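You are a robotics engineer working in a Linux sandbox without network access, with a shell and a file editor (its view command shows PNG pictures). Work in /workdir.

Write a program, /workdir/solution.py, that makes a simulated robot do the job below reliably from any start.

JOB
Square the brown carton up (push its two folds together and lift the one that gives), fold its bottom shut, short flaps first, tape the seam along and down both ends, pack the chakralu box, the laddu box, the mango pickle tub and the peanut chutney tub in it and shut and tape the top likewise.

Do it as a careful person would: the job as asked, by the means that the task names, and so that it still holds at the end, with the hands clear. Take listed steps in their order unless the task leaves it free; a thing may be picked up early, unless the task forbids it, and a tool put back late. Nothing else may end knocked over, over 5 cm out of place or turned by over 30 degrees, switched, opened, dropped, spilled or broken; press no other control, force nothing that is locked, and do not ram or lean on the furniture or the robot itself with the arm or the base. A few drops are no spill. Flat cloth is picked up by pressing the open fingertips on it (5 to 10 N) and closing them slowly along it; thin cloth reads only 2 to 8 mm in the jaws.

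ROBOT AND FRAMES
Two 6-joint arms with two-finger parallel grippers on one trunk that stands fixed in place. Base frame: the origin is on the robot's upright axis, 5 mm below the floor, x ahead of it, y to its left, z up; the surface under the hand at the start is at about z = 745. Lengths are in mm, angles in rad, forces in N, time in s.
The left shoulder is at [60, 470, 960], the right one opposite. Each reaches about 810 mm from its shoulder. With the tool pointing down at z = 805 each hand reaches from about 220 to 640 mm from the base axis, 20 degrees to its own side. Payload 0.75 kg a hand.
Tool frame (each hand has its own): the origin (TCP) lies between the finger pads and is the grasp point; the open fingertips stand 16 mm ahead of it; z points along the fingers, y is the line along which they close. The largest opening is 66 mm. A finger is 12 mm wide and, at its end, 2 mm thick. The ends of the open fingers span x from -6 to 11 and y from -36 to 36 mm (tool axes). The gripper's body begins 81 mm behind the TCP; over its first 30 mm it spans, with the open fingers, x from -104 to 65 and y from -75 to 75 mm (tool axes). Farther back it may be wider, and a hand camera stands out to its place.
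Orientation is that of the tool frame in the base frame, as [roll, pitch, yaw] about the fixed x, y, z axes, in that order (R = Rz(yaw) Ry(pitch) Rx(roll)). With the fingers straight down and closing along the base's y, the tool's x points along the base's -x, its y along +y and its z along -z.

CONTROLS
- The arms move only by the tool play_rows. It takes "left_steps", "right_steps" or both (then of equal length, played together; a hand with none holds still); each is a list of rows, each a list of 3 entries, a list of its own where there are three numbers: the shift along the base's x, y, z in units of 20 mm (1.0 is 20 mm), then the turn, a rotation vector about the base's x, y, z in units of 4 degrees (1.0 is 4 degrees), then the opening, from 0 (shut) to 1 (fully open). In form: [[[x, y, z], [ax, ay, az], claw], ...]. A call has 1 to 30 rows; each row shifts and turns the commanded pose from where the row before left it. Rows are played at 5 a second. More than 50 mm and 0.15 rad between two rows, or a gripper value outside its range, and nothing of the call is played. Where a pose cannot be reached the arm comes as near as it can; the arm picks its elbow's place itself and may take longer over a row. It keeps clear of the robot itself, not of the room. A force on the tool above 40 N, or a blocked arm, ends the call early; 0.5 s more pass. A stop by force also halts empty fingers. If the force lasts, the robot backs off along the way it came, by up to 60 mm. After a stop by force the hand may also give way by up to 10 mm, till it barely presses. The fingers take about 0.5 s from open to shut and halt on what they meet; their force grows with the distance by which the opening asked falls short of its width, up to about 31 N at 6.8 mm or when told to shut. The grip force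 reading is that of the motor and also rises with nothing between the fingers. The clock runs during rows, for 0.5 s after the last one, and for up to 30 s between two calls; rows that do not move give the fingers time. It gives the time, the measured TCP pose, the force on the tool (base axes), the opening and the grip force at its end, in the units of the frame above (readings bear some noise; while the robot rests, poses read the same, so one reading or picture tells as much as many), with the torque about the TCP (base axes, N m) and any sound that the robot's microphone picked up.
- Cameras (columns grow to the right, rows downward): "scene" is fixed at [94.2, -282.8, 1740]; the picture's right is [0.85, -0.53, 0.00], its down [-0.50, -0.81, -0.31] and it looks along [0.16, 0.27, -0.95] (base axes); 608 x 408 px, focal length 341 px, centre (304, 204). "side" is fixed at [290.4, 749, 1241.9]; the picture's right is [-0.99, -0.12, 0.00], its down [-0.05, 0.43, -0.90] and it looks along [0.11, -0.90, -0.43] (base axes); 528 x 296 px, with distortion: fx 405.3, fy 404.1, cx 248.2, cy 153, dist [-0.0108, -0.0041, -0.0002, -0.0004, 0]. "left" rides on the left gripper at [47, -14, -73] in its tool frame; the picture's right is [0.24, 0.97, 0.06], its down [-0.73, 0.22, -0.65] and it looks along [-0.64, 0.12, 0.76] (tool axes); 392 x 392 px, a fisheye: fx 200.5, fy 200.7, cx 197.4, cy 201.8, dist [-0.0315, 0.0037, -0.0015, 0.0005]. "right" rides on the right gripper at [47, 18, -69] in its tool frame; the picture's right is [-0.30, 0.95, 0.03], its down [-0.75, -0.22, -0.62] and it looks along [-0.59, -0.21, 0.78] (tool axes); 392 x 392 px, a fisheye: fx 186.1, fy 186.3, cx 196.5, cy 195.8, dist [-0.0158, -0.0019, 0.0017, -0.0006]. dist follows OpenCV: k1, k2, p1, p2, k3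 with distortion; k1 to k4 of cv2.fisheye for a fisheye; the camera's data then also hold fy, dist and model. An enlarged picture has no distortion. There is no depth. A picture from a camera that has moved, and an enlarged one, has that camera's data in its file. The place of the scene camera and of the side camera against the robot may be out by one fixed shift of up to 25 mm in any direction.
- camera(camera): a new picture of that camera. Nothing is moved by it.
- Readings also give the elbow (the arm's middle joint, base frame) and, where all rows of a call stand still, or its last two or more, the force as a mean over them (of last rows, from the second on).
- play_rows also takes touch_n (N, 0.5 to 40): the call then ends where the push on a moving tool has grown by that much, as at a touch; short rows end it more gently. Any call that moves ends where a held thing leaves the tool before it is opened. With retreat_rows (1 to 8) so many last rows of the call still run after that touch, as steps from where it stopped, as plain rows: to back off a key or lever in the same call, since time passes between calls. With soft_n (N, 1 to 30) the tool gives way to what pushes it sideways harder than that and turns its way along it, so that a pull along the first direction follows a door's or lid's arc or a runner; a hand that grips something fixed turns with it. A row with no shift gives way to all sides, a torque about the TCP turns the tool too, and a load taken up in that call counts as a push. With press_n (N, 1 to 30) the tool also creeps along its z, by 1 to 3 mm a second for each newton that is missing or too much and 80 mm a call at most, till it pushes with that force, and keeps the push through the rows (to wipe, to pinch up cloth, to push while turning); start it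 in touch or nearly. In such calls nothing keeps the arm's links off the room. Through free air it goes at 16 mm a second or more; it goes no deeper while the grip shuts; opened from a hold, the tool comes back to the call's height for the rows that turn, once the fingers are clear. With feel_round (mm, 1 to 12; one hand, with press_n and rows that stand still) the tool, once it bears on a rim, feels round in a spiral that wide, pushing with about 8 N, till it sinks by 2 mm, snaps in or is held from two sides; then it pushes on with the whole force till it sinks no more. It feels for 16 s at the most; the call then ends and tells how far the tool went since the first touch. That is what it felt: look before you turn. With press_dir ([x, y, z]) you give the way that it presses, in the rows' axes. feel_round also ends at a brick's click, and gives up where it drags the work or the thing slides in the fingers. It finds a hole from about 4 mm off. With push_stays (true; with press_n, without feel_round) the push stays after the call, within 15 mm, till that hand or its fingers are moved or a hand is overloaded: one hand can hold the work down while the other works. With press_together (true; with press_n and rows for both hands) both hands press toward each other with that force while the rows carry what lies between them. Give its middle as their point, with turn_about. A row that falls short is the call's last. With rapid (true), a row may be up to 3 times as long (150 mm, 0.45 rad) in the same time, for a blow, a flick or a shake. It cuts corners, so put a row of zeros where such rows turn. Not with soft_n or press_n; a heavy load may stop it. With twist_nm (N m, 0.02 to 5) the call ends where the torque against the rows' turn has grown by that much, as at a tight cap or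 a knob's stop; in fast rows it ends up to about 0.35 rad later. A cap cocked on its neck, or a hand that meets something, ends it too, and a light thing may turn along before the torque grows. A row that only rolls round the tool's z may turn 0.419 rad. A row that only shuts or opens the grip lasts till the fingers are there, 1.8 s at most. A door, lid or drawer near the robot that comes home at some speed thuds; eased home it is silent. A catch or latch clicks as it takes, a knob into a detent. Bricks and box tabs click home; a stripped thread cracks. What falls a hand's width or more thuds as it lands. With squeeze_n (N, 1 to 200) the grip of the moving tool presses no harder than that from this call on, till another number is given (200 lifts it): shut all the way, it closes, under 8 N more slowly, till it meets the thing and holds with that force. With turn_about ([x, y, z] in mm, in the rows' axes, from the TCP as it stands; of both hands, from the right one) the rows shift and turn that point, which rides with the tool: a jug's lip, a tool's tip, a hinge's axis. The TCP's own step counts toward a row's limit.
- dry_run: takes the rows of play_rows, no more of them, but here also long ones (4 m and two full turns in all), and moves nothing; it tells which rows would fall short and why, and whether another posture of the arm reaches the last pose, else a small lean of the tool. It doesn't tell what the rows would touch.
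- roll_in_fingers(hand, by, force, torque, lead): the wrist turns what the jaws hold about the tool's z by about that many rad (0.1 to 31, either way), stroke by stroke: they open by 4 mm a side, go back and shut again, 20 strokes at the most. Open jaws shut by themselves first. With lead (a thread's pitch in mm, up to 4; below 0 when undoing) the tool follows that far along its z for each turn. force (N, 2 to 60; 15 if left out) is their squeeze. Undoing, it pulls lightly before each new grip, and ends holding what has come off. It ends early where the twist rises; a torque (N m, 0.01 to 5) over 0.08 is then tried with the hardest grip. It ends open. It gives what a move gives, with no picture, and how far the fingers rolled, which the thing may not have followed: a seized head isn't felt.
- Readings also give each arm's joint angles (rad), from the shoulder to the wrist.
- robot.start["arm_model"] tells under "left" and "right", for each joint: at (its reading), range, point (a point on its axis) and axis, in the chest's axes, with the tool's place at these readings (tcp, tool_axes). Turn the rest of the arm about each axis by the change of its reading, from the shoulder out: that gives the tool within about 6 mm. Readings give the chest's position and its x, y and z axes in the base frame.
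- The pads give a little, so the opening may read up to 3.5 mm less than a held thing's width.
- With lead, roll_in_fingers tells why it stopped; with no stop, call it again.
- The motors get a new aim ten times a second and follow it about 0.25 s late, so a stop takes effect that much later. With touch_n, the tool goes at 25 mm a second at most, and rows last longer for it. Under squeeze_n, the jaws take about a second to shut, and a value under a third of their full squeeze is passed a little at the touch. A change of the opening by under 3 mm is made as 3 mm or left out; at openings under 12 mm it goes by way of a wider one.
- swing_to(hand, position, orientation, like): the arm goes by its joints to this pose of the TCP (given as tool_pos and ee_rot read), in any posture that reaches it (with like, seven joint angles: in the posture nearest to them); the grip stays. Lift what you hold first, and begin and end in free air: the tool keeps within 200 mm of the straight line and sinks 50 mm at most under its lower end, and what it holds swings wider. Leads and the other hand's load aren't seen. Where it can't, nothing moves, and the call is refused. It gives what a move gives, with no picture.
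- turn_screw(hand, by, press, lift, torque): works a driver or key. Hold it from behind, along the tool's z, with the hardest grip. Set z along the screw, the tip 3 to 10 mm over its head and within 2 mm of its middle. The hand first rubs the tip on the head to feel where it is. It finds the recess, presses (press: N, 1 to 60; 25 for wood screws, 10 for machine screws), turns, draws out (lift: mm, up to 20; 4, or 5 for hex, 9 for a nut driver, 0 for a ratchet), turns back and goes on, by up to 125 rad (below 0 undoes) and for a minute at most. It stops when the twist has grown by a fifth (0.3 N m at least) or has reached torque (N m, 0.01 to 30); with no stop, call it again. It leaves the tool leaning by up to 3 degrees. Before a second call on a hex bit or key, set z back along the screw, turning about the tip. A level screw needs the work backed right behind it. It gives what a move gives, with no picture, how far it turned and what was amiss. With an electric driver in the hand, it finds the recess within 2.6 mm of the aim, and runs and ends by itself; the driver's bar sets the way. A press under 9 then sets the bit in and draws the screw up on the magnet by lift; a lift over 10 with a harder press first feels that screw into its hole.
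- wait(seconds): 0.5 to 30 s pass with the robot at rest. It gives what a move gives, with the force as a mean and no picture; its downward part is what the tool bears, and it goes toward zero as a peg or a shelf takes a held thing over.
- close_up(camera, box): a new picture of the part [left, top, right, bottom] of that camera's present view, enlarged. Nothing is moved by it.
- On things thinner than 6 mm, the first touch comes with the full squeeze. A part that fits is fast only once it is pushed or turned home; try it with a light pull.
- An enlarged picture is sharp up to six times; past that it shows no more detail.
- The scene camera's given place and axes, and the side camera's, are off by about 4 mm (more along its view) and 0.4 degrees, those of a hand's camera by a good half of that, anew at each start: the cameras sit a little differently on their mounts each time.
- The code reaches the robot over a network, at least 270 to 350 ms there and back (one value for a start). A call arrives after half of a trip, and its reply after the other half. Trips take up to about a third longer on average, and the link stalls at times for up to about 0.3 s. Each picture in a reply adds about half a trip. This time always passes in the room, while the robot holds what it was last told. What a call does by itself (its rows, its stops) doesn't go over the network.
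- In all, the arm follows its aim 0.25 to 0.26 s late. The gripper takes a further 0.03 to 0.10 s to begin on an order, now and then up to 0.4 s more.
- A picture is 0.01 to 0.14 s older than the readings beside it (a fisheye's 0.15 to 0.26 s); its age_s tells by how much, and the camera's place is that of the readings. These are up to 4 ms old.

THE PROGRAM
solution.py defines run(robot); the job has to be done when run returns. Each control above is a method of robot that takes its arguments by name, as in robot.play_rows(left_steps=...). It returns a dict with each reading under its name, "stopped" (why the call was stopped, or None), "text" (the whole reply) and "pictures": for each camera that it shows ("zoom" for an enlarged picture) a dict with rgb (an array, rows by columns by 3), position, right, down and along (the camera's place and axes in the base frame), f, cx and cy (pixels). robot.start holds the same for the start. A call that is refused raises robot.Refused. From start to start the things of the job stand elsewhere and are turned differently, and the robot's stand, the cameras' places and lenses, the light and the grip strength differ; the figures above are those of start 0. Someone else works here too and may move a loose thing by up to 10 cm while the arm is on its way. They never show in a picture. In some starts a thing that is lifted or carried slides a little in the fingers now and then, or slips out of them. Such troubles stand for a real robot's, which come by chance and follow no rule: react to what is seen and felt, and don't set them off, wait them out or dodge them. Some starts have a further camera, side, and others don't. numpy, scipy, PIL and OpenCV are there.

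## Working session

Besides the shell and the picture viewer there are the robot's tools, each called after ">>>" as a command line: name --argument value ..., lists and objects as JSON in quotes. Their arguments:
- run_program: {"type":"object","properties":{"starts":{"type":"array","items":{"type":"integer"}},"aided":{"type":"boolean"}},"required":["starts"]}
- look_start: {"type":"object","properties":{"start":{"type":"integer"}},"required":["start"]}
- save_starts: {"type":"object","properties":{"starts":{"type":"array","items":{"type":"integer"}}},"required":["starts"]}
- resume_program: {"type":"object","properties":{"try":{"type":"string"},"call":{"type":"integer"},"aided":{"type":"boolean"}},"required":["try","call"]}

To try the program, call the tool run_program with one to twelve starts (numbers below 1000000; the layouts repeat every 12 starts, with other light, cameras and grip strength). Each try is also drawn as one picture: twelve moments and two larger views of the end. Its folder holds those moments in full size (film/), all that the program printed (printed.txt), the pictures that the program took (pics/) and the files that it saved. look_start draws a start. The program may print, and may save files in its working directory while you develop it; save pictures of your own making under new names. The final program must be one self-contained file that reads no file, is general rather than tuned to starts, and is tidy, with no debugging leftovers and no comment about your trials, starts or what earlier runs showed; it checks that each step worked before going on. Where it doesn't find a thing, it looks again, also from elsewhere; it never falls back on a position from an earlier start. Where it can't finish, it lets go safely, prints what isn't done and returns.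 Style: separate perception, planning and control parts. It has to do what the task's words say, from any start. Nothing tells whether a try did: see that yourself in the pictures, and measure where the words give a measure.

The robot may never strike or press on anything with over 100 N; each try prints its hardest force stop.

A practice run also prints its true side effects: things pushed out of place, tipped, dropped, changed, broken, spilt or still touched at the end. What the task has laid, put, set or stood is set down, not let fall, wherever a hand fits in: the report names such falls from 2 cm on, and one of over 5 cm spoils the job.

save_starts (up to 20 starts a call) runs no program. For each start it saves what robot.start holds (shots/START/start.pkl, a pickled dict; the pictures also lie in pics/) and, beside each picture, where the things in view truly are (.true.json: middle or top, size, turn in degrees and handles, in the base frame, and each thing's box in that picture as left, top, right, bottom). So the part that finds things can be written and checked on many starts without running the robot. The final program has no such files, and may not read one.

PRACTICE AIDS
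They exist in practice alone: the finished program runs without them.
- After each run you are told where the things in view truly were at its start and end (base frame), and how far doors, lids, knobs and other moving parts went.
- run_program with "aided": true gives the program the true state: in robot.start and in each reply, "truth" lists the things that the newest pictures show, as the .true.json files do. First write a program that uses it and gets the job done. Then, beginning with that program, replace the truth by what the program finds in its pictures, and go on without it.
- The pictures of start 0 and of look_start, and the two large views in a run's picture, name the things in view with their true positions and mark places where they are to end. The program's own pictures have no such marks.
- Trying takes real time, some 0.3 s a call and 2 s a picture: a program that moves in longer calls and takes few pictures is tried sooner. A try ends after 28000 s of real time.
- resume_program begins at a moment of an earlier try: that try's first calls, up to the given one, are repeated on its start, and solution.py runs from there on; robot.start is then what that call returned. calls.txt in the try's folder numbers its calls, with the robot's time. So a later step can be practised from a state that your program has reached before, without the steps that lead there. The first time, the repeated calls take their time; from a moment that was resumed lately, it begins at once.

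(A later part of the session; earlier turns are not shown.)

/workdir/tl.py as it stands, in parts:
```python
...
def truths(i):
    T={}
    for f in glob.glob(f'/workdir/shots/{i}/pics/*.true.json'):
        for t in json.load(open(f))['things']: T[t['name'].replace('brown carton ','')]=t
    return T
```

```bash
cd /workdir && cat src/job.py src/dev.py src/truth.py src/e1.py src/e_sq.py
```

```text
def sin(deg):
    return math.sin(math.radians(deg))


def cos(deg):
    return math.cos(math.radians(deg))


def best_of(plan, cases, enough):
    """The first plan that scores enough, or else the best one; a plan begins with its score."""
    best, failure = None, None
    for case in cases:
        try:
            made = plan(*case)
        except Failed as error:
            failure = error
            continue
        if best is None or made[0] > best[0]:
            best = made
        if best[0] >= enough:
            break
    if best is None:
        raise failure
    log('best_of', case, '%.0f' % best[0])
    return best


def options(*choices, price=0.7):
    """Every combination of the choices; a later value of a choice costs a little more."""
    return {tuple(v for _, v in picks): price * sum(k for k, _ in picks) for picks in itertools.product(*map(enumerate, choices))}


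def beside_flap(hinge, angle, radius, off):
    """Distance from the carton's middle, and height, of a point that far up a flap and that far off its outer side."""
    return hinge[0] - radius * sin(angle) + off * cos(angle), hinge[1] + radius * cos(angle) + off * sin(angle)


END_HINGE, SIDE_HINGE = (LENGTH / 2 + CARD / 2, SHORT_HINGE), (WIDTH / 2 + CARD / 2, LONG_HINGE)
END, SIDE = LENGTH / 2 + CARD, WIDTH / 2 + CARD
X = vec(1, 0, 0)
HEAD_ON = 0.24


class Job:
    def __init__(self, rig, eyes):
        self.rig, self.eyes, self.room = rig, eyes, rig.room
        self.left, self.right = rig.hands

    def look(self, expect=None):
        self.carton = self.eyes.carton(expect or self.carton)
        self.room.things['carton'] = self.carton.solids()
        return self.carton

    def carry(self, goals):
        """Takes the carton between both hands' fingertips to the first of the goals (place, yaw, roll about its length) that the hands have room for."""
        rig, start = self.rig, self.carton
        panels = carton_panels(start.skew, start.flaps)
        index, places, _ = edge_samples(panels[2], 25)
        rim = panels[0][index] + np.einsum('nij,nj->ni', panels[1][index], places)
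        lying = rot(UP, -start.yaw) @ start.axes
        others = join(*[b for name, b in self.room.things.items() if name not in ('carton', 'table')])

        def way(place, yaw, roll, lift):
            frames = [start]
            for t in np.linspace(0, 1, 3 + abs(roll) // 10):
                axes = rot(UP, start.yaw + (yaw - start.yaw) * t * t) @ rot(X, roll * t) @ lying
                xy = start.origin[:2] + (place - start.origin[:2]) * min(1.0, 2 * t)
                frames.append(Frame((*xy, self.table + lift - (rim @ axes[2]).min()), axes))
            return frames + [frames[-1].shifted(-lift * UP)]

        def clasp(hand, frames, pair, down, away):
            side, spot = -hand.arm.side, np.clip(frames[0].axes[2] + frames[-1].axes[2], -1, 1)[1:] * (34, 27 - 18 * abs(sin(pair)))
            poses = []
            for frame, gap in zip(frames[:1] + frames + frames[-1:], [22] + [-10] * len(frames) + [20]):
                closing = frame.axes @ vec(0, cos(pair), sin(pair))
                across = np.cross(closing, frame.axes[:, 0])
                lean = np.clip((away * np.cross(UP, frame.axes[:, 0]) - down * UP) @ across, -down, down)
                R = tool_axes(-side * frame.axes[:, 0] + across * lean, closing)
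                corner = vec(np.clip(-30 * side * R[:, 0] @ frame.axes[:, 0], -6, 6), 0, 16)
                poses.append((frame.point((side * (END + gap), *spot)) - R @ corner, R, 1.0))
            return poses

        def plan(place, yaw, roll):
            room, frames = max(((min(10, min(box_distance(f.point(rim), others).min() for f in frames[2:])), frames)
                                for frames in (way(place, yaw, roll, lift) for lift in ((14, 45, 70) if roll else (0,)))), key=lambda item: item[0])
            chosen = {}
            for hand in rig.hands[::-1]:
                leans = (HEAD_ON,) if roll or hand is self.left else (0.8, 1.2)
                chosen[hand] = self.room.choose(hand, lambda *how: clasp(hand, frames, *how), options((0, 180, -20, 160, 20, 200, -40, 140, 40, 220)[:10 if roll else 2], leans, (0.2, 0.0), price=0.3))
            return min(room, *[min(c.gap, 60 * c.ease) for c in chosen.values()]), frames[-1], chosen

        _, end, chosen = best_of(plan, goals, enough=7)
        for hand, choice in chosen.items():
            if hand.grip < 1: rig.park(hand); rig.jaws({hand: 1.0})
            rig.travel(hand, choice.path[0])
        rig.move({h: c.poses[1] for h, c in chosen.items()}, speed=30)
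        rig.trace({h: c.poses[2:-1] for h, c in chosen.items()}, speed=40, turn=18)
        rig.move({h: c.poses[-1] for h, c in chosen.items()}, speed=30)
        end = Carton(end.origin, end.axes, 90.0, start.flaps)
        self.look(end.flipped() if end.axes[2, 2] < -0.5 else end)

    def fold_short_flaps(self):
        """Folds both short flaps right in and holds them there till they have lost their spring."""
        rig, top = self.rig, self.carton.upright()
        first = min(0.0, *self.carton.flaps[0, 1::2])

        def at(hand, angle, off, sign, sway):
            side, lean = -hand.arm.side, np.interp(angle, [-80, 0, 135], [60, 42, 20])
            u, z = beside_flap(END_HINGE, angle, np.interp(angle, [-80, 0, 135], [52, 38, 33]), 3.8 + off)
            return top.tool((side * u, 0, z), (-side * sin(lean), sway, -cos(lean)), (sign, 0, 0))

        def fold(hand, *how):
            p, R, grip = at(hand, first, 8, *how)
            outside = p - hand.arm.side * top.axes[:, 0] * (8 - 35 * sin(first)), R, grip
            return [outside] + [at(hand, a, -4 * (a > 100), *how) for a in np.linspace(first, 135, 13)]

        how = {h: rig.begin(h, lambda *o: fold(h, *o), options((1, -1), (0, 0.15, -0.15, 0.3, -0.3))) for h in rig.hands}
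        rig.trace({h: fold(h, *how[h])[1:] for h in how}, speed=30)
        rig.wait(25)
        self.look()
        rig.trace({h: [at(h, a, off, *how[h]) for a, off in ((120, 0), (105, 0), (90, 0), (60, 0), (60, 25))] for h in how}, speed=30)
        self.look()

    def fold_far_flap(self):
        """The right hand wedges the short flaps down and holds the carton by them; the left one folds the far flap."""
        rig, top = self.rig, self.carton.upright()

        def push(angle, off, sign, sway):
            v, z = beside_flap(SIDE_HINGE, angle, 62, 4.8 + off)
            return top.tool((-80, v, z), (0.8, np.interp(angle, [0, 60], [-0.25, 0]) + sway, -0.6), (0, sign, 0))

        def wedge(z, grip=0.9):
            return top.tool((0, -29, z), (0, 0.1, -1), (1, 0, 0), grip)

        how = rig.begin(self.left, lambda *o: [push(0, 15, *o)] + [push(a, 0, *o) for a in range(0, 91, 15)], options((1, -1), (0, -0.15, -0.3)))
        rig.begin(self.right, lambda: [wedge(110), wedge(24)], {(): 0})
        rig.move({self.right: wedge(60)}, speed=50); show(rig, 'wedge', self.right)
        for z in (44, 32, 21):
            rig.move({self.right: wedge(z)}, speed=15); show(rig, 'wedge', self.right); self.look()
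        rig.jaws({self.right: 1.0}); show(rig, 'wedge', self.right); self.look()
        if 5 < self.carton.flaps[0, 1::2].min() < 85: raise Failed("wedge")
        rig.trace({self.left: [push(a, 0, *how) for a in range(0, 41, 10)]}, speed=12); show(rig); self.look()
        rig.trace({self.left: [push(a, 0, *how) for a in range(50, 91, 10)] + [push(90, -15, *how)]}, speed=12); show(rig); self.look()
        rig.jaws({self.right: 0.4})
        rig.move({self.right: wedge(150, 0.4)})
        rig.wait(15)
        rig.trace({self.left: [push(a, 0, *how) for a in (90, 75, 60, 45)] + [push(45, 20, *how)]}, speed=40)
        self.look()

    def fold_near_flap(self):
        """The left hand braces the far wall; the right one folds the near flap."""
        rig, top = self.rig, self.carton.upright()

        def push(angle, off, sign, u):
            v, z = beside_flap(SIDE_HINGE, angle, np.interp(angle, [10, 45], [35, 62]), 6.8 + off)
            return top.tool((u, -v, z), (0, 0.6, -0.8), (sign, 0, 0), 1.0)

        def brace(gap, sign, sway):
            return top.tool((-50, SIDE + 1 + gap, 43), (0.72, sway, -0.55), (0, sign, 0))

        how = rig.begin(self.right, lambda *o: [push(0, 15, *o)] + [push(a, 0, *o) for a in range(0, 91, 15)], options((1, -1), (-50,)))
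        held = rig.begin(self.left, lambda *o: [brace(20, *o), brace(-1, *o)], options((1, -1), (-0.45, -0.35)))
        rig.move({self.left: brace(0, *held), self.right: push(0, 0, *how)}, speed=30)
        gap = 0.0
        for angle, off in [(a, 0) for a in range(10, 91, 10)] + [(90, -15)]:
            gap = np.clip(gap - (self.left.pose[0] - brace(0, *held)[0]) @ top.axes[:, 1], -25, 3)
            rig.move({self.right: push(angle, off, *how), self.left: brace(gap, *held)}, speed=8)
        rig.wait(15)
        rig.trace({self.right: [push(a, 0, *how) for a in (90, 75, 60, 45)] + [push(45, 25, *how)], self.left: [brace(20, *held)]}, speed=30)
        self.look()

    def take_gun(self):
        """Grips the gun's handle from above and rolls the gun upright on the table before lifting it."""
        rig, hand = self.rig, self.right
        gun = self.gun = self.eyes.gun()
        self.room.things['gun'] = gun.solids()
        grasp = gun.point(Gun.GRIP)
        cargo = Gun.balls()
        cargo[:, :3] = (cargo[:, :3] - Gun.GRIP) @ Gun.HELD

        def build(sign, skew, turn, ahead, across):
            poses = [(grasp + z * UP, gun.axes @ rot(UP, skew) @ Gun.HELD, 0.7) for z in (60, 0)]
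            for roll in range(10, 91, 10):
                t = roll / 90
                axes = gun.axes @ rot(UP, skew + turn * t) @ rot((0, 1, 0), 20 * sin(roll)) @ rot(X, sign * roll)
                height = self.table - ((Gun.feet() - Gun.GRIP) @ axes[2]).min() + 3 * max(0, roll - 70)
                poses.append((vec(grasp[0] + ahead * t, grasp[1] + across * t, height), axes @ Gun.HELD, 0.0))
            return poses

        def judge(path):
            bare = self.room.clearance(hand, path, ('gun',)).min() + 8
            hand.cargo = cargo
            laden = self.room.clearance(hand, path, ('gun', 'table')).min()
            hand.cargo = cargo[:0]
            return min(bare, laden)

        how = rig.begin(hand, build, options((1, -1), (0, 14, -14), (0, 30, -30), (0, -60, 60, -120), (0, -60, 60)), judge=judge)
        self.gun_way = poses = build(*how)
        rig.move({hand: poses[1]}, speed=60)
        rig.jaws({hand: 0.0}, squeeze_n=200); show(rig, 'shut', hand)
        hand.load = (Gun.MASS - Gun.GRIP) @ Gun.HELD, 0.6 * Gun.WEIGHT
        rig.trace({hand: poses[2:]}, speed=60, turn=20)
        hand.load, hand.cargo, hand.level = (hand.load[0], Gun.WEIGHT), cargo, True
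        del self.room.things['gun']
        self.gun_lifted = hand.aim

    def lay_gun_down(self):
        rig, hand, poses = self.rig, self.right, self.gun_way
        rig.travel(hand, self.gun_lifted)
        hand.load, hand.cargo, hand.level = (hand.load[0], 0.6 * Gun.WEIGHT), hand.cargo[:0], False
        rig.trace({hand: [(p, R) for p, R, _ in poses[:0:-1]]}, speed=60, turn=20)
        hand.load = np.zeros(3), 0.0
        rig.jaws({hand: 0.7})
        rig.move({hand: poses[0]}, speed=60)
        self.gun = self.eyes.gun()
        self.room.things['gun'] = self.gun.solids()

    def tape(self):
        rig, top, L, R = self.rig, self.carton.upright(), self.left, self.right
        W, H = END + 12, LONG_HINGE + CARD / 2 + 12
        ready = [(W + 30, 10, 143, 0, 0)]
        wall = [(W, 10, 143, 0, 0), (W, 10, 143, 5, 0)] + [(W, z, p, 5, -1.7) for z, p in ((13, 145), (24, 154), (35, 162), (47, 165))] + [(W, 47, 165, 0, 0)]
        first = [(W + 3, 60, 140, 0, 0), (114, 72, 105, 0, 0), (104, H + 3, 84, 0, 0)]
        first += [(u, H, 82, 0.7, 5) for u in (102, 85, 65, 45)]
        second = [(u, H, 80, 0.7, 5) for u in (20, -10, -40, -70, -95)] + [(-115, H, 80, 0.7, 4), (-W - 10, 56, 78, 0, 1), (-W - 8, 48, 55, 0, 0), (-W - 2, 44, 30, 0, 0)]
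        second += [(-W, z, 28, -5, 1.5) for z in (50, 38, 26, 14)] + [(-W - 5, 12, 30, 0, 0), (-W - 20, 30, 45, 0, 0), (-W - 20, 140, 70, 0, 0)]
        seat = Frame(-Gun.GRIP @ Gun.HELD, Gun.HELD.T)

        def poses(track):
            out, q = [], vec(0.5, 0, 2, 0, -0.8, 0)
            for u, z, pitch, fu, fz in track:
                roller, force = top.point((u, 0, z)), top.axes @ vec(fu, 0, fz)
                axes = top.axes @ rot((0, 1, 0), pitch) @ rot(X, 90) @ seat.axes.T
                p = roller - axes @ seat.point(Gun.ROLLER)
                q = R.solve(p, axes @ rot(UP, -3.5e-3 * np.cross(roller - p, force) @ axes[:, 2]), q)
                out.append((*R.place(R.against(q, roller, force)), 0.0))
            return out

        def hold(z, grip, sign):
            return top.tool((-75, 0, z), (0.85, -0.3, -0.43), (0.33 * sign, 0.94 * sign, 0), grip)

        def pin(z, sign):
            return top.tool((-45, 52, z), (0.3, -0.68, -0.67), (0.91 * sign, 0.4 * sign, 0))

        def go(track):
            for t, pose in zip(track, poses(track)):
                if not rig.move({R: pose}, speed=20, turn=12): raise Failed('stop')
                gshow(self, np.round(t[:3]))

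        brace = lambda gap, sign, down: top.tool((-END - gap, 0, 28), (1, 0, -down), (0, sign, 0), 1.0)
        rig.begin(R, lambda: poses(ready + wall + first + second), {(): 0})
        how = rig.begin(L, lambda *o: [brace(20, *o), brace(-5, *o)], options((1, -1), (0.6, 0.9, 0.3)))
        top = self.look().upright()
        tool = Frame(*R.pose)
        gun = self.eyes.held_gun(Gun(tool.point(seat.origin), tool.axes @ seat.axes))
        seat = Frame(tool.local(gun.origin), tool.axes.T @ gun.axes)
        mark(self, 'ready')
        rig.move({L: brace(3, *how)}, speed=30)
        go(ready + wall)
        rig.move({L: brace(20, *how)}, speed=30); top = self.look().upright()
        sign, = rig.begin(L, lambda s: [hold(115, 0.8, s), hold(50, 0.5, s), hold(80, 0.5, s), pin(75, s), pin(50, s)], options((1, -1)))
        rig.trace({L: [hold(80, 0.8, sign), hold(60, 0.6, sign), hold(20, 0.5, sign)]}, speed=30); show(rig, '', L)
        top = self.look().upright()
        go(first)
        rig.move({L: hold(90, 0.5, sign)}, speed=30)
        if self.look().flaps[0].min() < 80: return
        rig.move({L: pin(85, sign)}); rig.move({L: pin(12, sign)}, speed=30); show(rig, '', L)
        log('gaps', [round(self.room.clearance(R, q, ('carton',))[0]) for q in self.room.follow(R, poses(first[-1:] + second), R.aim)])
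        self.look(); mark(self, 'half')
        go(second)
        rig.move({L: pin(100, sign)}); self.eyes.carton(self.carton, 'side'); self.look()

    def pack(self, name, column, row):
        """Sets one of the goods down in the carton. The tool leans, so that its camera passes over a long flap and its fingers reach in under a short one."""
        rig, top = self.rig, self.carton.upright()
        good = self.eyes.good(name)
        self.room.things[name] = good.solids()
        hand = min(rig.hands, key=lambda h: np.linalg.norm(good.origin - h.arm.shoulder))
        length, width, height = good.size
        held = Frame((0, -4 if good.is_round else 4, height / 2 + 3), rot(X, 26) @ tool_axes(-UP, -X))

        def pick(turn):
            axes = good.axes @ rot(UP, turn)
            return [(good.origin + axes @ held.origin + z * UP, axes @ held.axes, 1.0) for z in (50, 0)]

        def put(grip):
            poses, away = [], hand.arm.side
            for part, u, v, z in ((0, 15, 0, 190), (0, 20, 0, 150), (0.3, 34, 0.85, 95), (0.8, 54, 1, 45), (1, 65, 1, 15), (1, 66, 1, 0)):
                lean = 18 * part * column or (0 if column else away * (14 - 10 * part))
                axes = rot((0, 1, 0), -lean) @ rot(UP, 90 - 90 * row)
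                rest = -SHORT_HINGE + CARD * (abs(column) - 0.5) + np.abs(axes[2]) @ (width, length, height) / 2
                middle = vec(column * u, row * (min(36, WIDTH / 2 - length / 2 - 4) - 20 * (1 - v)), rest + z)
                poses.append((top.point(middle + axes @ held.origin), top.axes @ axes @ held.axes, grip))
            return poses

        self.room.choose(hand, lambda: put(0.85), {(): 0})
        turn, = rig.begin(hand, pick, options(range(0, 360, 30) if good.is_round else (90, -90), price=0), skip=(name,))
        rig.arrive({hand: (pick(turn)[1][0] + 22 * UP, pick(turn)[1][1])}, speed=50); show(rig, 'over', hand)
        rig.move({hand: pick(turn)[1]}, speed=40); show(rig, 'at', hand)
        rig.jaws({hand: 0.0}, squeeze_n=10); rig.wait(); show(rig, 'shut', hand); log(rig.last[hand.name + '_grasp_force'])
        del self.room.things[name]
        hand.load = held.local(np.zeros(3)), 1.2
        hand.cargo = np.array([(*held.local(vec(0, y, 0)), 34) for y in ((length - width) / 2, (width - length) / 2)])
        rig.move({hand: pick(turn)[0][:2]}, speed=50); self.eyes.good(name)
        rig.begin(hand, lambda: put(0.0), {(): 0}, skip=('carton', 'table')); self.eyes.good(name); show(rig, 'above', hand)
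        for pose in put(0.0)[1:]:
            rig.move({hand: pose}, speed=40); show(rig, 'in', hand)
        self.look(); self.eyes.good(name); rig.robot.camera(camera='side')
        rig.jaws({hand: 1.0})
        hand.load, hand.cargo = (np.zeros(3), 0.0), hand.cargo[:0]
        rig.trace({hand: put(1.0)[-2::-1]}, speed=60)
        self.look(); log('    local', self.carton.upright().local(self.eyes.good(name).origin))
import pickle as _pickle, sys as _sys, time as _time, traceback as _tb
np.set_printoptions(precision=1, suppress=True, linewidth=200)
_LOG = open('log.txt', 'w')
def log(*a):
    print(*a, file=_LOG); _LOG.flush()
class Spy:
    """development wrapper: records every call and reply"""
    def __init__(self, robot, n=0):
        self._r = robot; self.start = robot.start; self.Refused = robot.Refused; self.n = n
        self.f = open('calls.pkl', 'wb'); self.T = {}; self.seen(robot.start); self.dump('start', {}, robot.start)
    def seen(self, r):
        self.fresh = set()
        for t in r.get('truth', []) or []:
            k = t['name'].replace('brown carton ', ''); self.T[k] = t; self.fresh.add(k)
    def dump(self, name, kw, r):
        d = {k: v for k, v in r.items() if k != 'pictures'}
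        d['pictures'] = {c: {a: b for a, b in p.items() if a != 'rgb'} for c, p in r.get('pictures', {}).items()}
        _pickle.dump((self.n, name, kw, d), self.f); self.f.flush()
    def __getattr__(self, name):
        fn = getattr(self._r, name)
        def call(**kw):
            self.n += 1
            try:
                r = fn(**kw)
            except self.Refused as e:
                log('#%d REFUSED' % self.n, name, e); raise
            self.seen(r); self.dump(name, kw, r)
            extra = [l for l in r['text'].split('\n') if not l.startswith(('left_', 'right_', 'chest', 't:', 'taken', 'heard: rip', 'stops so far')) and 'joints allow' not in l and 'of its own' not in l]
            if extra: log('#%d' % self.n, name, ' | '.join(extra))
            return r
        return call
def zoom(robot, cam, p, half):
    c = robot.cams.get(cam) if cam in ('scene', 'side') else None
    if c is None:
        c = robot.camera(camera=cam)['pictures'][cam]
        c = {k: v for k, v in c.items() if k != 'rgb'} | {'shape': c['rgb'].shape}
        if cam in ('scene', 'side'): robot.cams[cam] = c
    v = View(c); u = v.project(p); r = half * v.f[0] / np.linalg.norm(p - v.origin); H, W = c['shape'][:2]
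    box = [int(max(0, u[0] - r)), int(max(0, u[1] - r)), int(min(W, u[0] + r)), int(min(H, u[1] + r))]
    try:
        return View(robot.close_up(camera=cam, box=box)['pictures']['zoom'])
    except robot.Refused:
        return None
def tshow(robot, *names):
    for n in names:
        t = robot.T.get(n)
        if t: log('   ', n, '' if n in robot.fresh else '(old)', *[f'{k} {v}' for k, v in t.items() if k in ('centre', 'yaw', 'tilt', 'handles', 'now')])
def cshow(robot):
    T = robot.T; t = T.get('brown carton', {})
    g = lambda n: ('%d' % T[n]['now'] + ('' if n in robot.fresh else '?')) if n in T else '-'
    log('    carton', '' if 'brown carton' in robot.fresh else '(old)', t.get('centre'), t.get('yaw'), t.get('tilt'), 'walls', g('left wall'), g('back wall'),
        *[e + ' ' + ' '.join(g(f'{s} {e} flap') for s in ('front', 'right', 'back', 'left')) for e in ('bottom', 'top')])
def show(rig, tag='', *hands):
    for h in hands or rig.hands:
        p, R = h.pose; pc, Rc = h.goal
        log('#%d' % rig.robot.n, tag, h.name[0], p, 'err', p - pc, np.degrees(rotvec(R @ Rc.T)), 'F', h.force, 'w', h.width)
CAL = {11: dict(table=741.8, left=([0, -.1, .3, .1, -1.2, -3.6], [-4, -1.1, .2]), right=([.1, -.6, 0, .7, -.9, 1.4], [-1.6, -2.5, -2.7]))}
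STATE = None
def boot(robot, start=11):
    robot = Spy(robot); robot.cams = {}; rig = Rig(robot); job = Job(rig, Eyes(rig))
    if STATE:
        import base64
        s = _pickle.loads(base64.b64decode(STATE))
        for h in rig.hands: h.__dict__.update(s[h.name])
        robot.n = s['n']; robot.cams = s['cams']; robot.T = s['T'] | robot.T
        for k, (cls, d) in s.get('job', {}).items():
            if cls: o = object.__new__(globals()[cls]); o.__dict__.update(d); d = o
            setattr(job, k, d)
    else:
        for h in rig.hands:
            h.offset = np.radians(CAL[start][h.name][0]); h.base = np.array(CAL[start][h.name][1]); h.aim = h.joints + h.offset
        for c, p in robot.start['pictures'].items():
            if c in ('scene', 'side'): robot.cams[c] = {k: v for k, v in p.items() if k != 'rgb'} | {'shape': p['rgb'].shape}
    job.table = CAL[start]['table']; furnish(rig, job.table)
    if STATE and 'things' in s: rig.room.things = s['things'] | {'base': rig.room.things['base']}
    return robot, rig, job
def furnish(rig, table):
    T = rig.robot.T; W = rig.room.things
    W['table'] = box((600, 0, table - 50), np.eye(3), (500, 900, 50))
    for n in ('chakralu box', 'laddu box', 'mango pickle tub', 'peanut chutney tub'):
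        if n in T: W[n] = box(T[n]['centre'], rot(UP, T[n]['yaw']), np.array(T[n]['size']) / 2)
    t = T['red tape gun']; W['gun'] = Gun(t['centre'], rot(UP, t['yaw'])).solids()
    t = T.get('carton leaflet', dict(centre=[776, 136, 874], yaw=-88))
    W['leaflet'] = box(t['centre'], rot(UP, t['yaw']) @ rot((1, 0, 0), 54), (210, 165, 5))
def mark(job, name):
    rig = job.rig
    s = {h.name: {k: v for k, v in h.__dict__.items() if k != 'arm'} for h in rig.hands}
    s.update(n=rig.robot.n, cams=rig.robot.cams, T=rig.robot.T, things=rig.room.things)
    s['job'] = {k: (type(v).__name__, v.__dict__) if isinstance(v, Frame) else (None, v) for k, v in job.__dict__.items() if k not in ('rig', 'eyes', 'room', 'left', 'right')}
    _pickle.dump(s, open('state_%s.pkl' % name, 'wb')); log('== mark', name, 'call', rig.robot.n)
def nearest(room, hand, path, skip):
    c, r = room.body(hand, path); out = []
    for n, b in room.things.items():
        d = box_distance(c, b) - r
        if n in skip: d = d[:1]
        if d.min() < 8: out.append((n, round(d.min()), *map(int, np.unravel_index(d.argmin(), d.shape))))
    return out, len(path)
class Eyes:
    """aided stand-in"""
    def __init__(self, rig):
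        self.rig = rig; self.robot = rig.robot
    def carton(self, expect, cam='scene'):
        zoom(self.robot, cam, expect.origin + 30 * UP, 200)
        T = self.robot.T; P = []; Q = []
        S = ('front', 'right', 'back', 'left')
        fl = np.array([[T.get(f'{s} {e} flap', {}).get('now', 0) for s in S] for e in ('bottom', 'top')], float)
        skew = T['left wall']['now'] if 'left wall' in self.robot.fresh else T['right wall']['now']
        a = carton_panels(skew, fl)[0]
        for k, n in enumerate(['brown carton', 'right wall', 'back wall', 'left wall'] + [f'{s} {e} flap' for e in ('bottom', 'top') for s in S]):
            if n in self.robot.fresh: P.append(a[k]); Q.append(T[n]['centre'])
        P = np.array(P); Q = np.array(Q, float)
        F = Rotation.align_vectors(Q - Q.mean(0), P - P.mean(0))[0].as_matrix(); c = Q.mean(0) - F @ P.mean(0)
        if F[:, 2] @ expect.axes[:, 2] < 0:
            F = F @ rot((1, 0, 0), 180); skew = 180 - skew; fl = fl[::-1][:, [2, 1, 0, 3]]
        out = Carton(c, F, skew, fl)
        log('#%d carton' % self.robot.n, c, 'az %.1f' % out.yaw, 'up', np.round(F[2], 2).tolist(), 'skew %.0f' % skew, np.round(fl).astype(int).tolist(), 'n', len(P))
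        return out
    def gun(self):
        zoom(self.robot, 'scene', np.array(self.robot.T['red tape gun']['centre']), 200)
        t = self.robot.T['red tape gun']; log('   gun', t['centre'], t['yaw'], t.get('tilt'))
        return Gun(t['centre'], rot(UP, t['yaw']))
    def good(self, name):
        zoom(self.robot, 'scene', np.array(self.robot.T[name]['centre']), 100)
        t = self.robot.T[name]; log('  ', name, t['centre'], t['yaw'], t['size'], t.get('tilt'), '' if name in self.robot.fresh else 'old')
        return Good(t['centre'], t['yaw'], t['size'], 'tub' in name)
def true_gun(robot, guess):
    from scipy.optimize import least_squares
    g = robot.T['red tape gun']; gc = np.array(g['centre']); h = np.array(g['handles'][0])
    def res(x):
        A = from_rotvec(x) @ guess
        cands = [math.degrees(math.atan2(A[1, k], A[0, k])) for k in (0, 1)]
        yaw = min(((c - g['yaw'] + 90) % 180 - 90 for c in cands), key=abs) if abs(A[2, 0]) > 0.7 else (cands[0] - g['yaw'] + 90) % 180 - 90
        return np.r_[gc + A @ vec(-93.7, -17.7, 0) - h, 0.02 * yaw, np.degrees(np.arccos(A[2, 2])) - g.get('tilt', 0), 3 * x]
    return Gun(gc, from_rotvec(least_squares(res, np.zeros(3)).x) @ guess)
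def gshow(job, tag=''):
    rig = job.rig; R = job.right; top = job.carton.upright(); p, A = R.pose
    g = true_gun(rig.robot, A @ Gun.HELD.T); t = rig.robot.T['brown carton']
    log(rig.robot.n, tag, 'roller', top.local(g.point(Gun.ROLLER)), 'inhand', (g.point(Gun.GRIP) - p) @ A, np.degrees(rotvec(A.T @ g.axes @ Gun.HELD)), 'M %.2f' % (rig.last['right_moment'] @ A[:, 2]), R.width, 'c', top.local(np.array(t['centre']))[:2], '%.1f' % (t['yaw'] - top.yaw), rig.last.get('heard') or '')
def _held_gun(self, expect):
    zoom(self.robot, 'scene', expect.point(Gun.ROLL), 200)
    return true_gun(self.robot, expect.axes)
Eyes.held_gun = _held_gun
def walls(job):
    rig = job.rig; top = job.look().upright()
    for h in rig.hands:
        s = -h.arm.side
        rig.begin(h, lambda sign, d: [top.tool((s * (END + 50), 0, 40), (-s, 0, -d), (0, sign, 0), 1.0)], options((1, -1), (0.8, 1.2))); rig.robot.camera(camera=h.name)
    for h in rig.hands: rig.park(h)
def run(robot):
    robot, rig, job = boot(robot)
    rig.park(job.right)
    job.take_gun(); mark(job, 'armed')
    job.tape(); mark(job, 'taped')
    job.lay_gun_down(); walls(job)
    job.look(); mark(job, 'done')
def run(robot):
    robot, rig = boot(robot); L, Rt = rig.hands
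    F = rot(UP, -79.4); o = vec(446, 51, 741.8); u, v = F[:, 0], F[:, 1]
    dz = {-1: 0.35, 1: 2.96}
    def tip(pu, pz, side, lean=30):
        d = -side * u * math.sin(math.radians(lean)) - UP * math.cos(math.radians(lean))
        R = tool_axes(d, -u)
        return o + u * pu - 15 * v + UP * (pz + dz[side]) - d * 16, R, 0.0
    def where(tag):
        log(tag, *[x for h, s in ((L, -1), (Rt, 1)) for x in (F.T @ (h.pose[0] + 16 * h.pose[1][:, 2] - o) - UP * dz[s], h.force)])
    def look(tag):
        where(tag); zoom(robot, 'side', o + u * 50 + 70 * UP, 170); cshow(robot)
    rig.move({L: tip(-128, 80, -1), Rt: tip(274, 80, 1)})
    zl, zr = 2, 7.5
    rig.move({L: tip(-128, zl, -1), Rt: tip(274, zr, 1)}, speed=60)
    rig.arrive({L: tip(-116, zl, -1), Rt: tip(265, zr, 1)}, speed=20, within=0.5); where('level')
    rig.move({L: tip(-108, zl, -1), Rt: tip(255, zr, 1)}, speed=20); where('touch')
    rig.move({L: tip(-95, zl, -1), Rt: tip(232, zr + 12, 1)}, speed=20); where('squeezed')
    def arc(t, down=0):
        s = np.interp(t, [5, 20, 50, 80], [28, 16, 6, 0]); a = math.radians(t)
        return tip(shift(t) + 110 + 150 * math.cos(a) + 1.5 - s, 150 * math.sin(a) + 3 - down, 1)
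    shift = lambda t: np.interp(t, [30, 80], [0, 60])
    def stop(t):
        return tip(shift(t) - 111 + np.interp(t, [5, 20, 50, 80], [16, 8, 2, 0]), zl, -1, np.interp(t, [30, 80], [30, 37]))
    ts = np.arange(10, 86, 5)
    rig.trace({Rt: [arc(a) for a in ts], L: [stop(a) for a in ts]}, speed=40); look('arc 85')
    rig.move({Rt: arc(85, 18)}, speed=40); where('pressed')
    rig.trace({L: [tip(-90, 30, -1), tip(-220, 120, -1)]}); look('left off')
    mark(rig, 'sq')
    rig.trace({Rt: [arc(a, np.interp(a, [95, 115], [18, 6])) for a in range(90, 126, 5)]}, speed=40); look('125')
    rig.trace({Rt: [arc(a, -6) for a in (125, 120, 115, 110, 105, 100)] + [arc(100, -30)]}, speed=30); look('off')
    rig.wait(10); look('later')
    mark(rig, 'open')
```

```bash
cd /workdir && cat tl.py fake.py cal1.py cal2.py mont.py tr.py; ls shots/0 shots/0/pics; cat shots/0/pics/000_scene.true.json | head -c 5000
```

```text
import sys, json, pickle, glob, os
for _f in ('kin','cam'): exec(open(f'/workdir/src/{_f}.py').read())
from PIL import Image
np.set_printoptions(precision=1,suppress=True,linewidth=200)
def loadpic(f):
    d=json.load(open(f[:-4]+'.json')); d['rgb']=np.array(Image.open(f).convert('RGB')); return View(d)
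def calls(run):
    out=[]
    with open(run+'/calls.pkl','rb') as f:
        while True:
            try: out.append(pickle.load(f))
            except EOFError: break
    return out
def ortho(v,o,ex,ey,xr,yr,s=4,grid=10):
    xs=np.arange(xr[0],xr[1],1/s); ys=np.arange(yr[1],yr[0],-1/s)
    P=o+xs[None,:,None]*ex+ys[:,None,None]*ey
    uv=v.project(P).astype(np.float32)-0.5
    im=cv2.remap(v.rgb,uv[...,0],uv[...,1],cv2.INTER_CUBIC)
    im=np.clip(im*1.6,0,255).astype(np.uint8)
    if grid:
        for x in range(int(np.ceil(xr[0]/grid))*grid,xr[1],grid):
            for y in range(int(np.ceil(yr[0]/grid))*grid,yr[1],grid):
                cv2.circle(im,(int((x-xr[0])*s),int((yr[1]-y)*s)),2 if x%50==0 and y%50==0 else 0,(0,255,255),-1)
            if x%50==0: cv2.putText(im,str(x),(int((x-xr[0])*s),12),0,0.4,(255,255,0))
        for y in range(int(np.ceil(yr[0]/50))*50,yr[1],50): cv2.putText(im,str(y),(0,int((yr[1]-y)*s)),0,0.4,(255,255,0))
    return im
def save(im,f='v/m.png'): Image.fromarray(im).save('/workdir/'+f)
def lastrun(k=1): return sorted(glob.glob('/workdir/runs/*'),key=lambda p:int(os.path.basename(p).split('_')[0]))[-k]
def truths(i):
    T={}
    for f in glob.glob(f'/workdir/shots/{i}/pics/*.true.json'):
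        for t in json.load(open(f))['things']: T[t['name'].replace('brown carton ','')]=t
    return T
# kinematics-only stand-in for the robot: python3 fake.py RUN CALL  (catches reach errors and typos before a real try)
import sys, os, pickle, numpy as np
from tl import calls
run, call = sys.argv[1], int(sys.argv[2])
C = [c for c in calls('runs/' + run) if c[0] <= call]
last = [c[3] for c in C if 'left_tool_pos' in c[3]][-1]
truth = {}
for c in C:
    for t in c[3].get('truth') or []: truth[t['name']] = t
os.makedirs('/tmp/fk', exist_ok=True); os.chdir('/tmp/fk')
G = {}; exec(compile(open('/workdir/solution.py').read(), 'solution.py', 'exec'), G)
Rot = G['Rotation']
class Fake:
    class Refused(Exception): pass
    def __init__(s):
        s.r = dict(last, stopped=None, text='', truth=list(truth.values())); s.start = dict(s.r)
        s.start['pictures'] = {k: dict(p, rgb=np.zeros((400, 600, 3), np.uint8)) for k, p in last.get('pictures', {}).items()}
        s.h = {h: G['Hand'](h, s.r) for h in G['HANDS']}
        s.told = {h: s.h[h].told for h in s.h}
        if G.get('STATE'):
            import base64; st = pickle.loads(base64.b64decode(G['STATE'])); s.told = {h: st[h]['told'] for h in s.h}
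    def put(s, h, near=None):
        H = s.h[h]; q = H.arm.ik(*s.told[h], G['joints_of'](s.r, h) if near is None else near)
        if q is None or H.arm.margin(q) < 0: print('OUT OF REACH', h, s.told[h][0]); return
        q = q + H.SAG_PER_NM * H.arm.gravity(q); p, R = H.arm.fk(q)
        s.r.update({h + '_tool_pos': p, h + '_ee_rot': Rot.from_matrix(R).as_euler('xyz'), h + '_joint angles': np.insert(q, 2, 0)})
    def play_rows(s, **kw):
        for h in s.h:
            for d, w, g in kw.get(h + '_steps', []):
                p, R = s.told[h]; s.told[h] = p + np.array(d) * 20, Rot.from_rotvec(np.radians(w) * 4).as_matrix() @ R
                s.put(h); s.r[h + '_gripper_width'] = 66 * g
        return dict(s.r)
    def swing_to(s, hand, position, orientation, like):
        s.told[hand] = np.array(position), Rot.from_euler('xyz', orientation).as_matrix(); s.put(hand, np.delete(like, 2)); return dict(s.r)
    def wait(s, **kw): return dict(s.r)
    def camera(s, camera, **kw):
        p = dict(rgb=np.zeros((400, 400, 3), np.uint8), position=[0, 0, 2000], right=[1, 0, 0], down=[0, -1, 0], along=[0, 0, -1], f=300, cx=200, cy=200)
        return dict(text='', pictures={camera: p, 'zoom': p}, truth=s.r['truth'])
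    close_up = camera
G['Eyes'].carton = lambda self, e, *a: e
G['Eyes'].held_gun = lambda self, e: e
import time; t0=time.time()
G['run'](Fake()); print('%.1f s' % (time.time()-t0)); print('fake ok')
from tl import *
exec(open('src/model.py').read())
from scipy.optimize import least_squares
def flat_truth(T):
    B=carton_panels(2,np.zeros((2,4)))
    names=['brown carton','right wall','back wall','left wall']+[f'{s} {e} flap' for e in('bottom','top') for s in('front','right','back','left')]
    A=[(B[0][i],T[n]['centre']) for i,n in enumerate(names) if n in T]
    a,b=map(np.array,zip(*A))
    F=lambda x: rot(UP,x[3])@np.column_stack([(1,0,0),(0,0,1),(0,-1,0)])
    r=least_squares(lambda x:(a@F(x).T+x[:3]-b).ravel(),[400,0,750,-90])
    return r.x[:3],F(r.x),np.abs(r.fun).max()
def sil(v,W,S):
    idx,pl,dr=S
    P=W[0][idx]+np.einsum('nij,nj->ni',W[1][idx],pl); D=np.einsum('nij,nj->ni',W[1][idx],dr)
    ray=P-v.origin; n=np.cross(ray,D); n/=np.linalg.norm(n,axis=1,keepdims=True)
    n*=np.sign(((P-W[0][idx])*n).sum(1))[:,None]
    ok=np.ones(len(P),bool)
    for e in (0.1,3,8):
        ok&=np.isinf(first_hit(v.origin,ray+n*e,W)[0])
    return P[ok],D[ok],n[ok]
def search(v,img,lum,P,D,n,R):
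    u=v.project(P); t=v.project(P+D)-u; t/=np.linalg.norm(t,axis=1,keepdims=True); m=np.column_stack([-t[:,1],t[:,0]])
    m*=np.sign(((v.project(P+n)-u)*m).sum(1))[:,None]
    s=np.arange(-R-3,R+3.1,0.5)
    uv=u[:,None]+m[:,None]*s[None,:,None]
    pr=sum(sample(img,uv+t[:,None]*k) for k in(-1,0,1))/3; L=sample(lum,uv)
    g=pr[:,:-6]-pr[:,6:]; sc=s[3:-3]
    g[:,:3]=0; g[:,-3:]=0
    j=g.argmax(1).clip(3,len(sc)-4); r=np.arange(len(P))
    w=np.stack([g[r,j+k] for k in range(-3,4)],1); w=np.maximum(w-0.5*g[r,j][:,None],0)
    off=sc[j]+0.5*(w*np.arange(-3,4)).sum(1)/(w.sum(1)+1e-9)
    ok=(g[r,j]>0.25*np.percentile(g[r,j],80))&(L[r,np.minimum(j+9,len(s)-1)]>0.33*L[r,np.maximum(j-3,0)])
    e=u+m*off[:,None]
    if v.model=='fisheye': ok&=np.linalg.norm(e-v.c,axis=1)<v.f[0]*1.0
    H,Wd=img.shape; ok&=(e>4).all(1)&(e[:,0]<Wd-4)&(e[:,1]<H-4)
    return P[ok],e[ok],m[ok]
def fitview(v,W,S):
    f=v.rgb.astype(np.float32); img=f[...,0]-f[...,2]; lum=f.sum(2)
    o0,A0=v.origin.copy(),v.axes.copy(); x=np.zeros(6)
    def setx(x): v.origin=o0+x[:3]; v.axes=from_rotvec(np.radians(x[3:]))@A0
    for R in (30,20,10,5,3,3):
        P,e,m=search(v,img,lum,*sil(v,W,S),R)
        def res(x):
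            setx(x); return np.r_[((v.project(P)-e)*m).sum(1)/(R/8),x[:3]/30,x[3:]/10]
        r=least_squares(res,x,loss='cauchy'); x=r.x; setx(x)
    rr=((v.project(P)-e)*m).sum(1)
    k=np.abs(rr)<1.2
    return x,(P[k],e[k],m[k]),rr,(o0,A0)
if __name__=='__main__':
  out={}
  for run in sys.argv[1:]:
    C=calls(run); T={}
    for c in C:
        for t in c[3].get('truth',[]): T[t['name'].replace('brown carton ','')]=t
    p,R,e=flat_truth(T); print(run,p,e)
    B=carton_panels(2,np.zeros((2,4))); W=(B[0]@R.T+p,R@B[1],B[2]); S=edge_samples(B[2],6)
    for h in HANDS:
        fs=sorted(glob.glob(f'{run}/pics/*_{h}.png'))[1:]
        rs=[C[i-1][3] for i,c in enumerate(C) if c[1]=='camera' and c[2]['camera']==h]
        D=[]
        for f,r in zip(fs,rs):
            v=loadpic(f); x,obs,rr,(o0,A0)=fitview(v,W,S); tp,tR=pose_of(r,h)
            dR=from_rotvec(np.radians(x[3:])); dt=v.origin+dR@(tp-o0)-tp
            D.append(dict(q=joints_of(r,h),x=x,dt=dt,obs=obs,v=v,o0=o0,A0=A0,tp=tp,tR=tR,F=r[h+'_mean force'],M=r[h+'_moment'])); v.rgb=None
            if run==sys.argv[1]: print(h[0],np.degrees(joints_of(r,h)).round(),'tcp',dt,'rot',x[3:],len(obs[0]),len(rr),np.median(np.abs(rr)).round(2))
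        out[run,h]=D
  pickle.dump(out,open('cal.pkl','wb'))
from tl import *
from scipy.optimize import least_squares
out=pickle.load(open('cal.pkl','rb'))
def grav(A,q):
    p,R,pts,ax=A.chain(q)
    m=[(0.8,(pts[1]+pts[2]*2)/3,2),(0.7,(pts[2]+pts[3])/2,3),(0.9,pts[3]+R[:,2]*90-R[:,0]*12,6)]
    t=np.zeros(6)
    for mass,c,n in m: t[:n]+=(np.cross(c-pts,[0,0,-9.81e-3*mass])*ax).sum(1)[:n]
    return t
for (run,h),D in out.items():
    A=Arm(h); print(run,h)
    for name,use in (('off+cam',range(12)),('+sag',range(18)),('+base',range(21)),('+sag+backlash',list(range(18))+list(range(21,27))),('all',range(27))):
        use=list(use)
        def res(y,show=False):
            x=np.zeros(27); x[use]=y; rs=[]
            for d in D:
                g=grav(A,d['q'])
                p0,R0=A.fk(d['q']); p,R=A.fk(d['q']+np.radians(x[:6]+x[12:18]*g+x[21:27]*np.tanh(g/0.05))); p=p+x[18:21]
                dR=R@R0.T; tp=d['tp']+p-p0; tR=dR@d['tR']
                Rc=tR@from_rotvec(np.radians(x[9:12]))@d['tR'].T
                rs.append(np.r_[tp+tR@x[6:9]-(d['tp']+d['dt']),3*np.degrees(rotvec(Rc@from_rotvec(np.radians(d['x'][3:])).T))])
            if show: return np.array(rs),x
            return np.r_[np.ravel(rs),x[9:12]/0.3,x/20]
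        r=least_squares(res,np.zeros(len(use)),loss='soft_l1'); rs,x=res(r.x,True)
        print('  ',name.ljust(14),'res',(1.48*np.median(np.abs(rs),0)),'off',x[:6],'cam',x[6:12],'sag',x[13:18],'base',x[18:21],'bl',x[22:])
import sys, numpy as np
from PIL import Image
def mont(files, out, cols=2, scale=1.0):
    ims=[Image.open(f).convert('RGB') for f in files]
    ims=[im.resize((int(im.width*scale),int(im.height*scale)),Image.LANCZOS) for im in ims]
    w=max(i.width for i in ims); h=max(i.height for i in ims)
    rows=(len(ims)+cols-1)//cols
    M=Image.new('RGB',(w*min(cols,len(ims)),h*rows))
    for k,im in enumerate(ims): M.paste(im,((k%cols)*w,(k//cols)*h))
    M.save(out)
if __name__=='__main__':
    mont(sys.argv[3:], 'v/m.png', int(sys.argv[1]), float(sys.argv[2]))
# per-call truth of carton and gun roller in a run
from tl import *
exec(open('src/model.py').read())
S=('front','right','back','left')
def carton(T):
    fl=np.array([[T.get(f'{s} {e} flap',{}).get('now',0) for s in S] for e in('bottom','top')],float)
    sk=[T[k]['now'] for k in('left wall','right wall') if k in T]
    if not sk: return None
    a=carton_panels(sk[0],fl)[0]; P=[];Q=[]
    for k,n in enumerate(['brown carton','right wall','back wall','left wall']+[f'{s} {e} flap' for e in('bottom','top') for s in S]):
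        if n in T: P.append(a[k]);Q.append(T[n]['centre'])
    P=np.array(P);Q=np.array(Q,float)
    F=Rotation.align_vectors(Q-Q.mean(0),P-P.mean(0))[0].as_matrix(); c=Q.mean(0)-F@P.mean(0)
    if F[2,2]<0: F=F@rot((1,0,0),180); fl=fl[::-1][:,[2,1,0,3]]
    return c,F,fl
if __name__=='__main__':
  for n,name,kw,r in calls(sys.argv[1] if len(sys.argv)>1 else lastrun()):
    T={t['name'].replace('brown carton ',''):t for t in r.get('truth') or []}
    g=T.get('red tape gun'); C=carton(T)
    if not(g and C) or name not in('play_rows','start'): continue
    c,F,fl=C; gc=np.array(g['centre']); h=np.array(g['handles'][0])
    from scipy.optimize import least_squares
    A=lambda x: rot(UP,x[0])@rot((0,1,0),x[1])@rot((1,0,0),x[2])
    az=math.degrees(math.atan2(F[1,0],F[0,0]))
    x=least_squares(lambda x:np.r_[gc+A(x)@vec(-93.7,-17.7,0)-h,(x[0]-g['yaw'])*1,np.degrees(np.arccos(A(x)[2,2]))-g['tilt']],[g['yaw'],65,90+g['yaw']-az]).x
    G=F.T@A(x); ro=F.T@(gc-c)+G@vec(141.5,-50.5,2)
    print(n,c,'az %.1f'%az,np.round(fl[0]),'roller',ro,'axis yaw %.1f tilt %.1f pitch %.1f'%(np.degrees(G[0,2]),np.degrees(G[2,2]),np.degrees(math.atan2(-G[2,0],G[0,0]))),r.get('heard') or '')
shots/0:
pics
start.pkl

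shots/0/pics:
000_left.json
000_left.png
000_left.true.json
000_right.json
000_right.png
000_right.true.json
000_scene.json
000_scene.png
000_scene.true.json
000_side.json
000_side.png
000_side.true.json
{"time_s": 0.0, "things": [{"name": "brown carton", "centre": [362.0, -12.0, 747.0], "size": [220.0, 101.0, 4.0], "yaw": -93.0, "tilt": 0, "foot_top_z": [745.0, 749.0]}, {"name": "chakralu box", "centre": [543.0, 200.0, 763.0], "size": [81.0, 52.0, 36.0], "yaw": 178.0, "tilt": 0, "foot_top_z": [745.0, 781.0], "box": [333, 94, 361, 117]}, {"name": "brown carton inside", "top": [317.0, -10.0, 824.0], "size": [208.0, 138.0], "yaw": -93.0}, {"name": "laddu box", "centre": [318.0, 220.0, 762.0], "size": [76.0, 50.0, 34.0], "yaw": -150.0, "tilt": 0, "foot_top_z": [745.0, 779.0], "box": [271, 121, 296, 150]}, {"name": "mango pickle tub", "centre": [238.0, -368.0, 765.0], "size": [56.0, 56.0, 40.0], "yaw": -81.0, "tilt": 0, "foot_top_z": [745.0, 785.0], "box": [360, 303, 382, 325]}, {"name": "peanut chutney tub", "centre": [361.0, -332.0, 765.0], "size": [56.0, 56.0, 40.0], "yaw": -88.0, "tilt": 0, "foot_top_z": [745.0, 785.0], "box": [388, 267, 411, 288]}, {"name": "brown carton left wall", "centre": [363.0, 23.0, 753.0], "moves": "turns", "axis": [-1.0, 0.05, 0.0], "pivot": [360.0, -52.0, 754.0], "now": 2.0, "shut_open": [90.0, 0.0], "box": [304, 153, 355, 205]}, {"name": "brown carton left bottom flap", "centre": [279.0, 27.0, 753.0], "handles": [[248.0, 5.0, 754.0]], "moves": "turns", "axis": [-0.05, -1.0, 0.03], "pivot": [317.0, 25.0, 753.0], "now": 0.0, "shut_open": [90.0, 0.0], "box": [283, 167, 328, 216]}, {"name": "brown carton left top flap", "centre": [448.0, 19.0, 753.0], "handles": [[478.0, 18.0, 753.0]], "moves": "turns", "axis": [0.05, 1.0, -0.03], "pivot": [410.0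, 21.0, 753.0], "now": 0.0, "shut_open": [90.0, 0.0], "box": [331, 143, 375, 190]}, {"name": "brown carton front bottom flap", "centre": [273.0, -8.0, 747.0], "handles": [[245.0, 29.0, 747.0]], "moves": "turns", "axis": [0.05, 1.0, 0.0], "pivot": [311.0, -9.0, 747.0], "now": 0.0, "shut_open": [90.0, 0.0], "box": [282, 178, 327, 238]}, {"name": "brown carton back top flap", "centre": [443.0, -166.0, 756.0], "handles": [[473.0, -167.0, 756.0]], "moves": "turns", "axis": [0.05, 1.0, 0.0], "pivot": [405.0, -164.0, 756.0], "now": 0.0, "shut_open": [90.0, 0.0], "box": [357, 180, 418, 252]}, {"name": "brown carton front top flap", "centre": [451.0, -16.0, 747.0], "handles": [[480.0, -18.0, 747.0]], "moves": "turns", "axis": [-0.05, -1.0, 0.0], "pivot": [412.0, -14.0, 747.0], "now": 0.0, "shut_open": [90.0, 0.0], "box": [351, 143, 377, 191]}, {"name": "brown carton back wall", "centre": [355.0, -162.0, 756.0], "moves": "turns", "axis": [-1.0, 0.05, 0.0], "pivot": [349.0, -272.0, 754.0], "now": 178.0, "shut_open": [90.0, 0.0], "box": [327, 190, 397, 271]}, {"name": "red tape gun", "centre": [429.0, -516.0, 774.0], "size": [307.0, 125.0, 58.0], "yaw": -39.0, "tilt": 0, "foot_top_z": [745.0, 803.0], "handles": [[345.0, -471.0, 774.0]], "box": [402, 303, 529, 359]}, {"name": "brown carton right bottom flap", "centre": [268.0, -193.0, 749.0], "handles": [[240.0, -167.0, 749.0]], "moves": "turns", "axis": [0.05, 1.0, -0.03], "pivot": [306.0, -194.0, 749.0], "now": -0.0, "shut_open": [90.0, 0.0]}, {"name": "brown carton back bottom flap", "centre": [266.0, -157.0, 756.0], "handles": [[234.0, -192.0, 756.0]], "moves": "turns", "axis": [-0.05, -1.0, 0.0], "pivot": [304.0, -159.0, 756.0], "now": 0.0, "shut_open": [90.0, 0.0], "box": [306, 207, 366, 283]}]}
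```

View /workdir/start0/pics/000_scene.png

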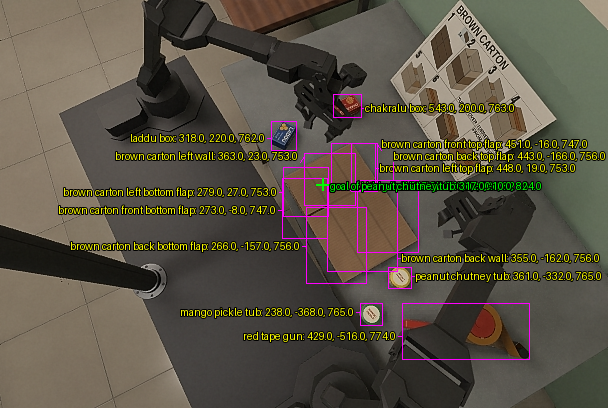

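```bash
cd /workdir && python3 mont.py 3 1 $(for i in 1 2 3 4 5 6 7 8 9; do echo shots/$i/pics/000_scene.png; done); python3 -c "
from tl import *
for i in range(12):
    s=pickle.load(open(f'shots/{i}/start.pkl','rb'))
    print(i,{k:np.round(p['position']).tolist() for k,p in s['pictures'].items() if k in('scene','side')}, s['pictures']['scene']['f'], [ (n,t['centre'],t['yaw'],t.get('tilt'),t['size']) for n,t in truths(i).items() if 'leaf' in n], [n for n in truths(i) if not any(w in n for w in('wall','flap','carton','box','tub','gun','inside'))])
"
```

```text
0 {'scene': [94.0, -283.0, 1740.0], 'side': [290.0, 749.0, 1242.0]} 340.9 [] []
1 {'scene': [254.0, -30.0, 2129.0], 'side': [168.0, 730.0, 1244.0]} 560.5 [] []
2 {'scene': [14.0, -18.0, 1748.0], 'side': [83.0, 730.0, 1231.0]} 493.5 [] []
3 {'scene': [182.0, -118.0, 1781.0], 'side': [178.0, 790.0, 1091.0]} 312.1 [] []
4 {'scene': [-0.0, 164.0, 1737.0], 'side': [667.0, 768.0, 1113.0]} 504.7 [('carton leaflet', [726.0, 27.0, 871.0], -88.0, 0, [420.0, 193.0, 265.0])] []
5 {'scene': [160.0, -185.0, 2064.0], 'side': [-78.0, -989.0, 1340.0]} 560.5 [] []
6 {'scene': [110.0, -22.0, 1749.0], 'side': [122.0, 771.0, 1049.0]} 536.0 [] []
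7 {'scene': [143.0, -133.0, 1786.0], 'side': [117.0, 783.0, 1156.0]} 490.5 [] []
8 {'scene': [196.0, 182.0, 1721.0], 'side': [54.0, -1031.0, 1300.0]} 516.3 [] []
9 {'scene': [202.0, -179.0, 1738.0], 'side': [142.0, 742.0, 1084.0]} 353.0 [('carton leaflet', [732.0, -4.0, 867.0], -89.0, 0, [420.0, 193.0, 265.0])] []
10 {'scene': [223.0, -60.0, 1765.0], 'side': [175.0, -828.0, 1241.0]} 491.1 [] []
11 {'scene': [219.0, -254.0, 1733.0], 'side': [103.0, 803.0, 1129.0]} 345.7 [] []
```

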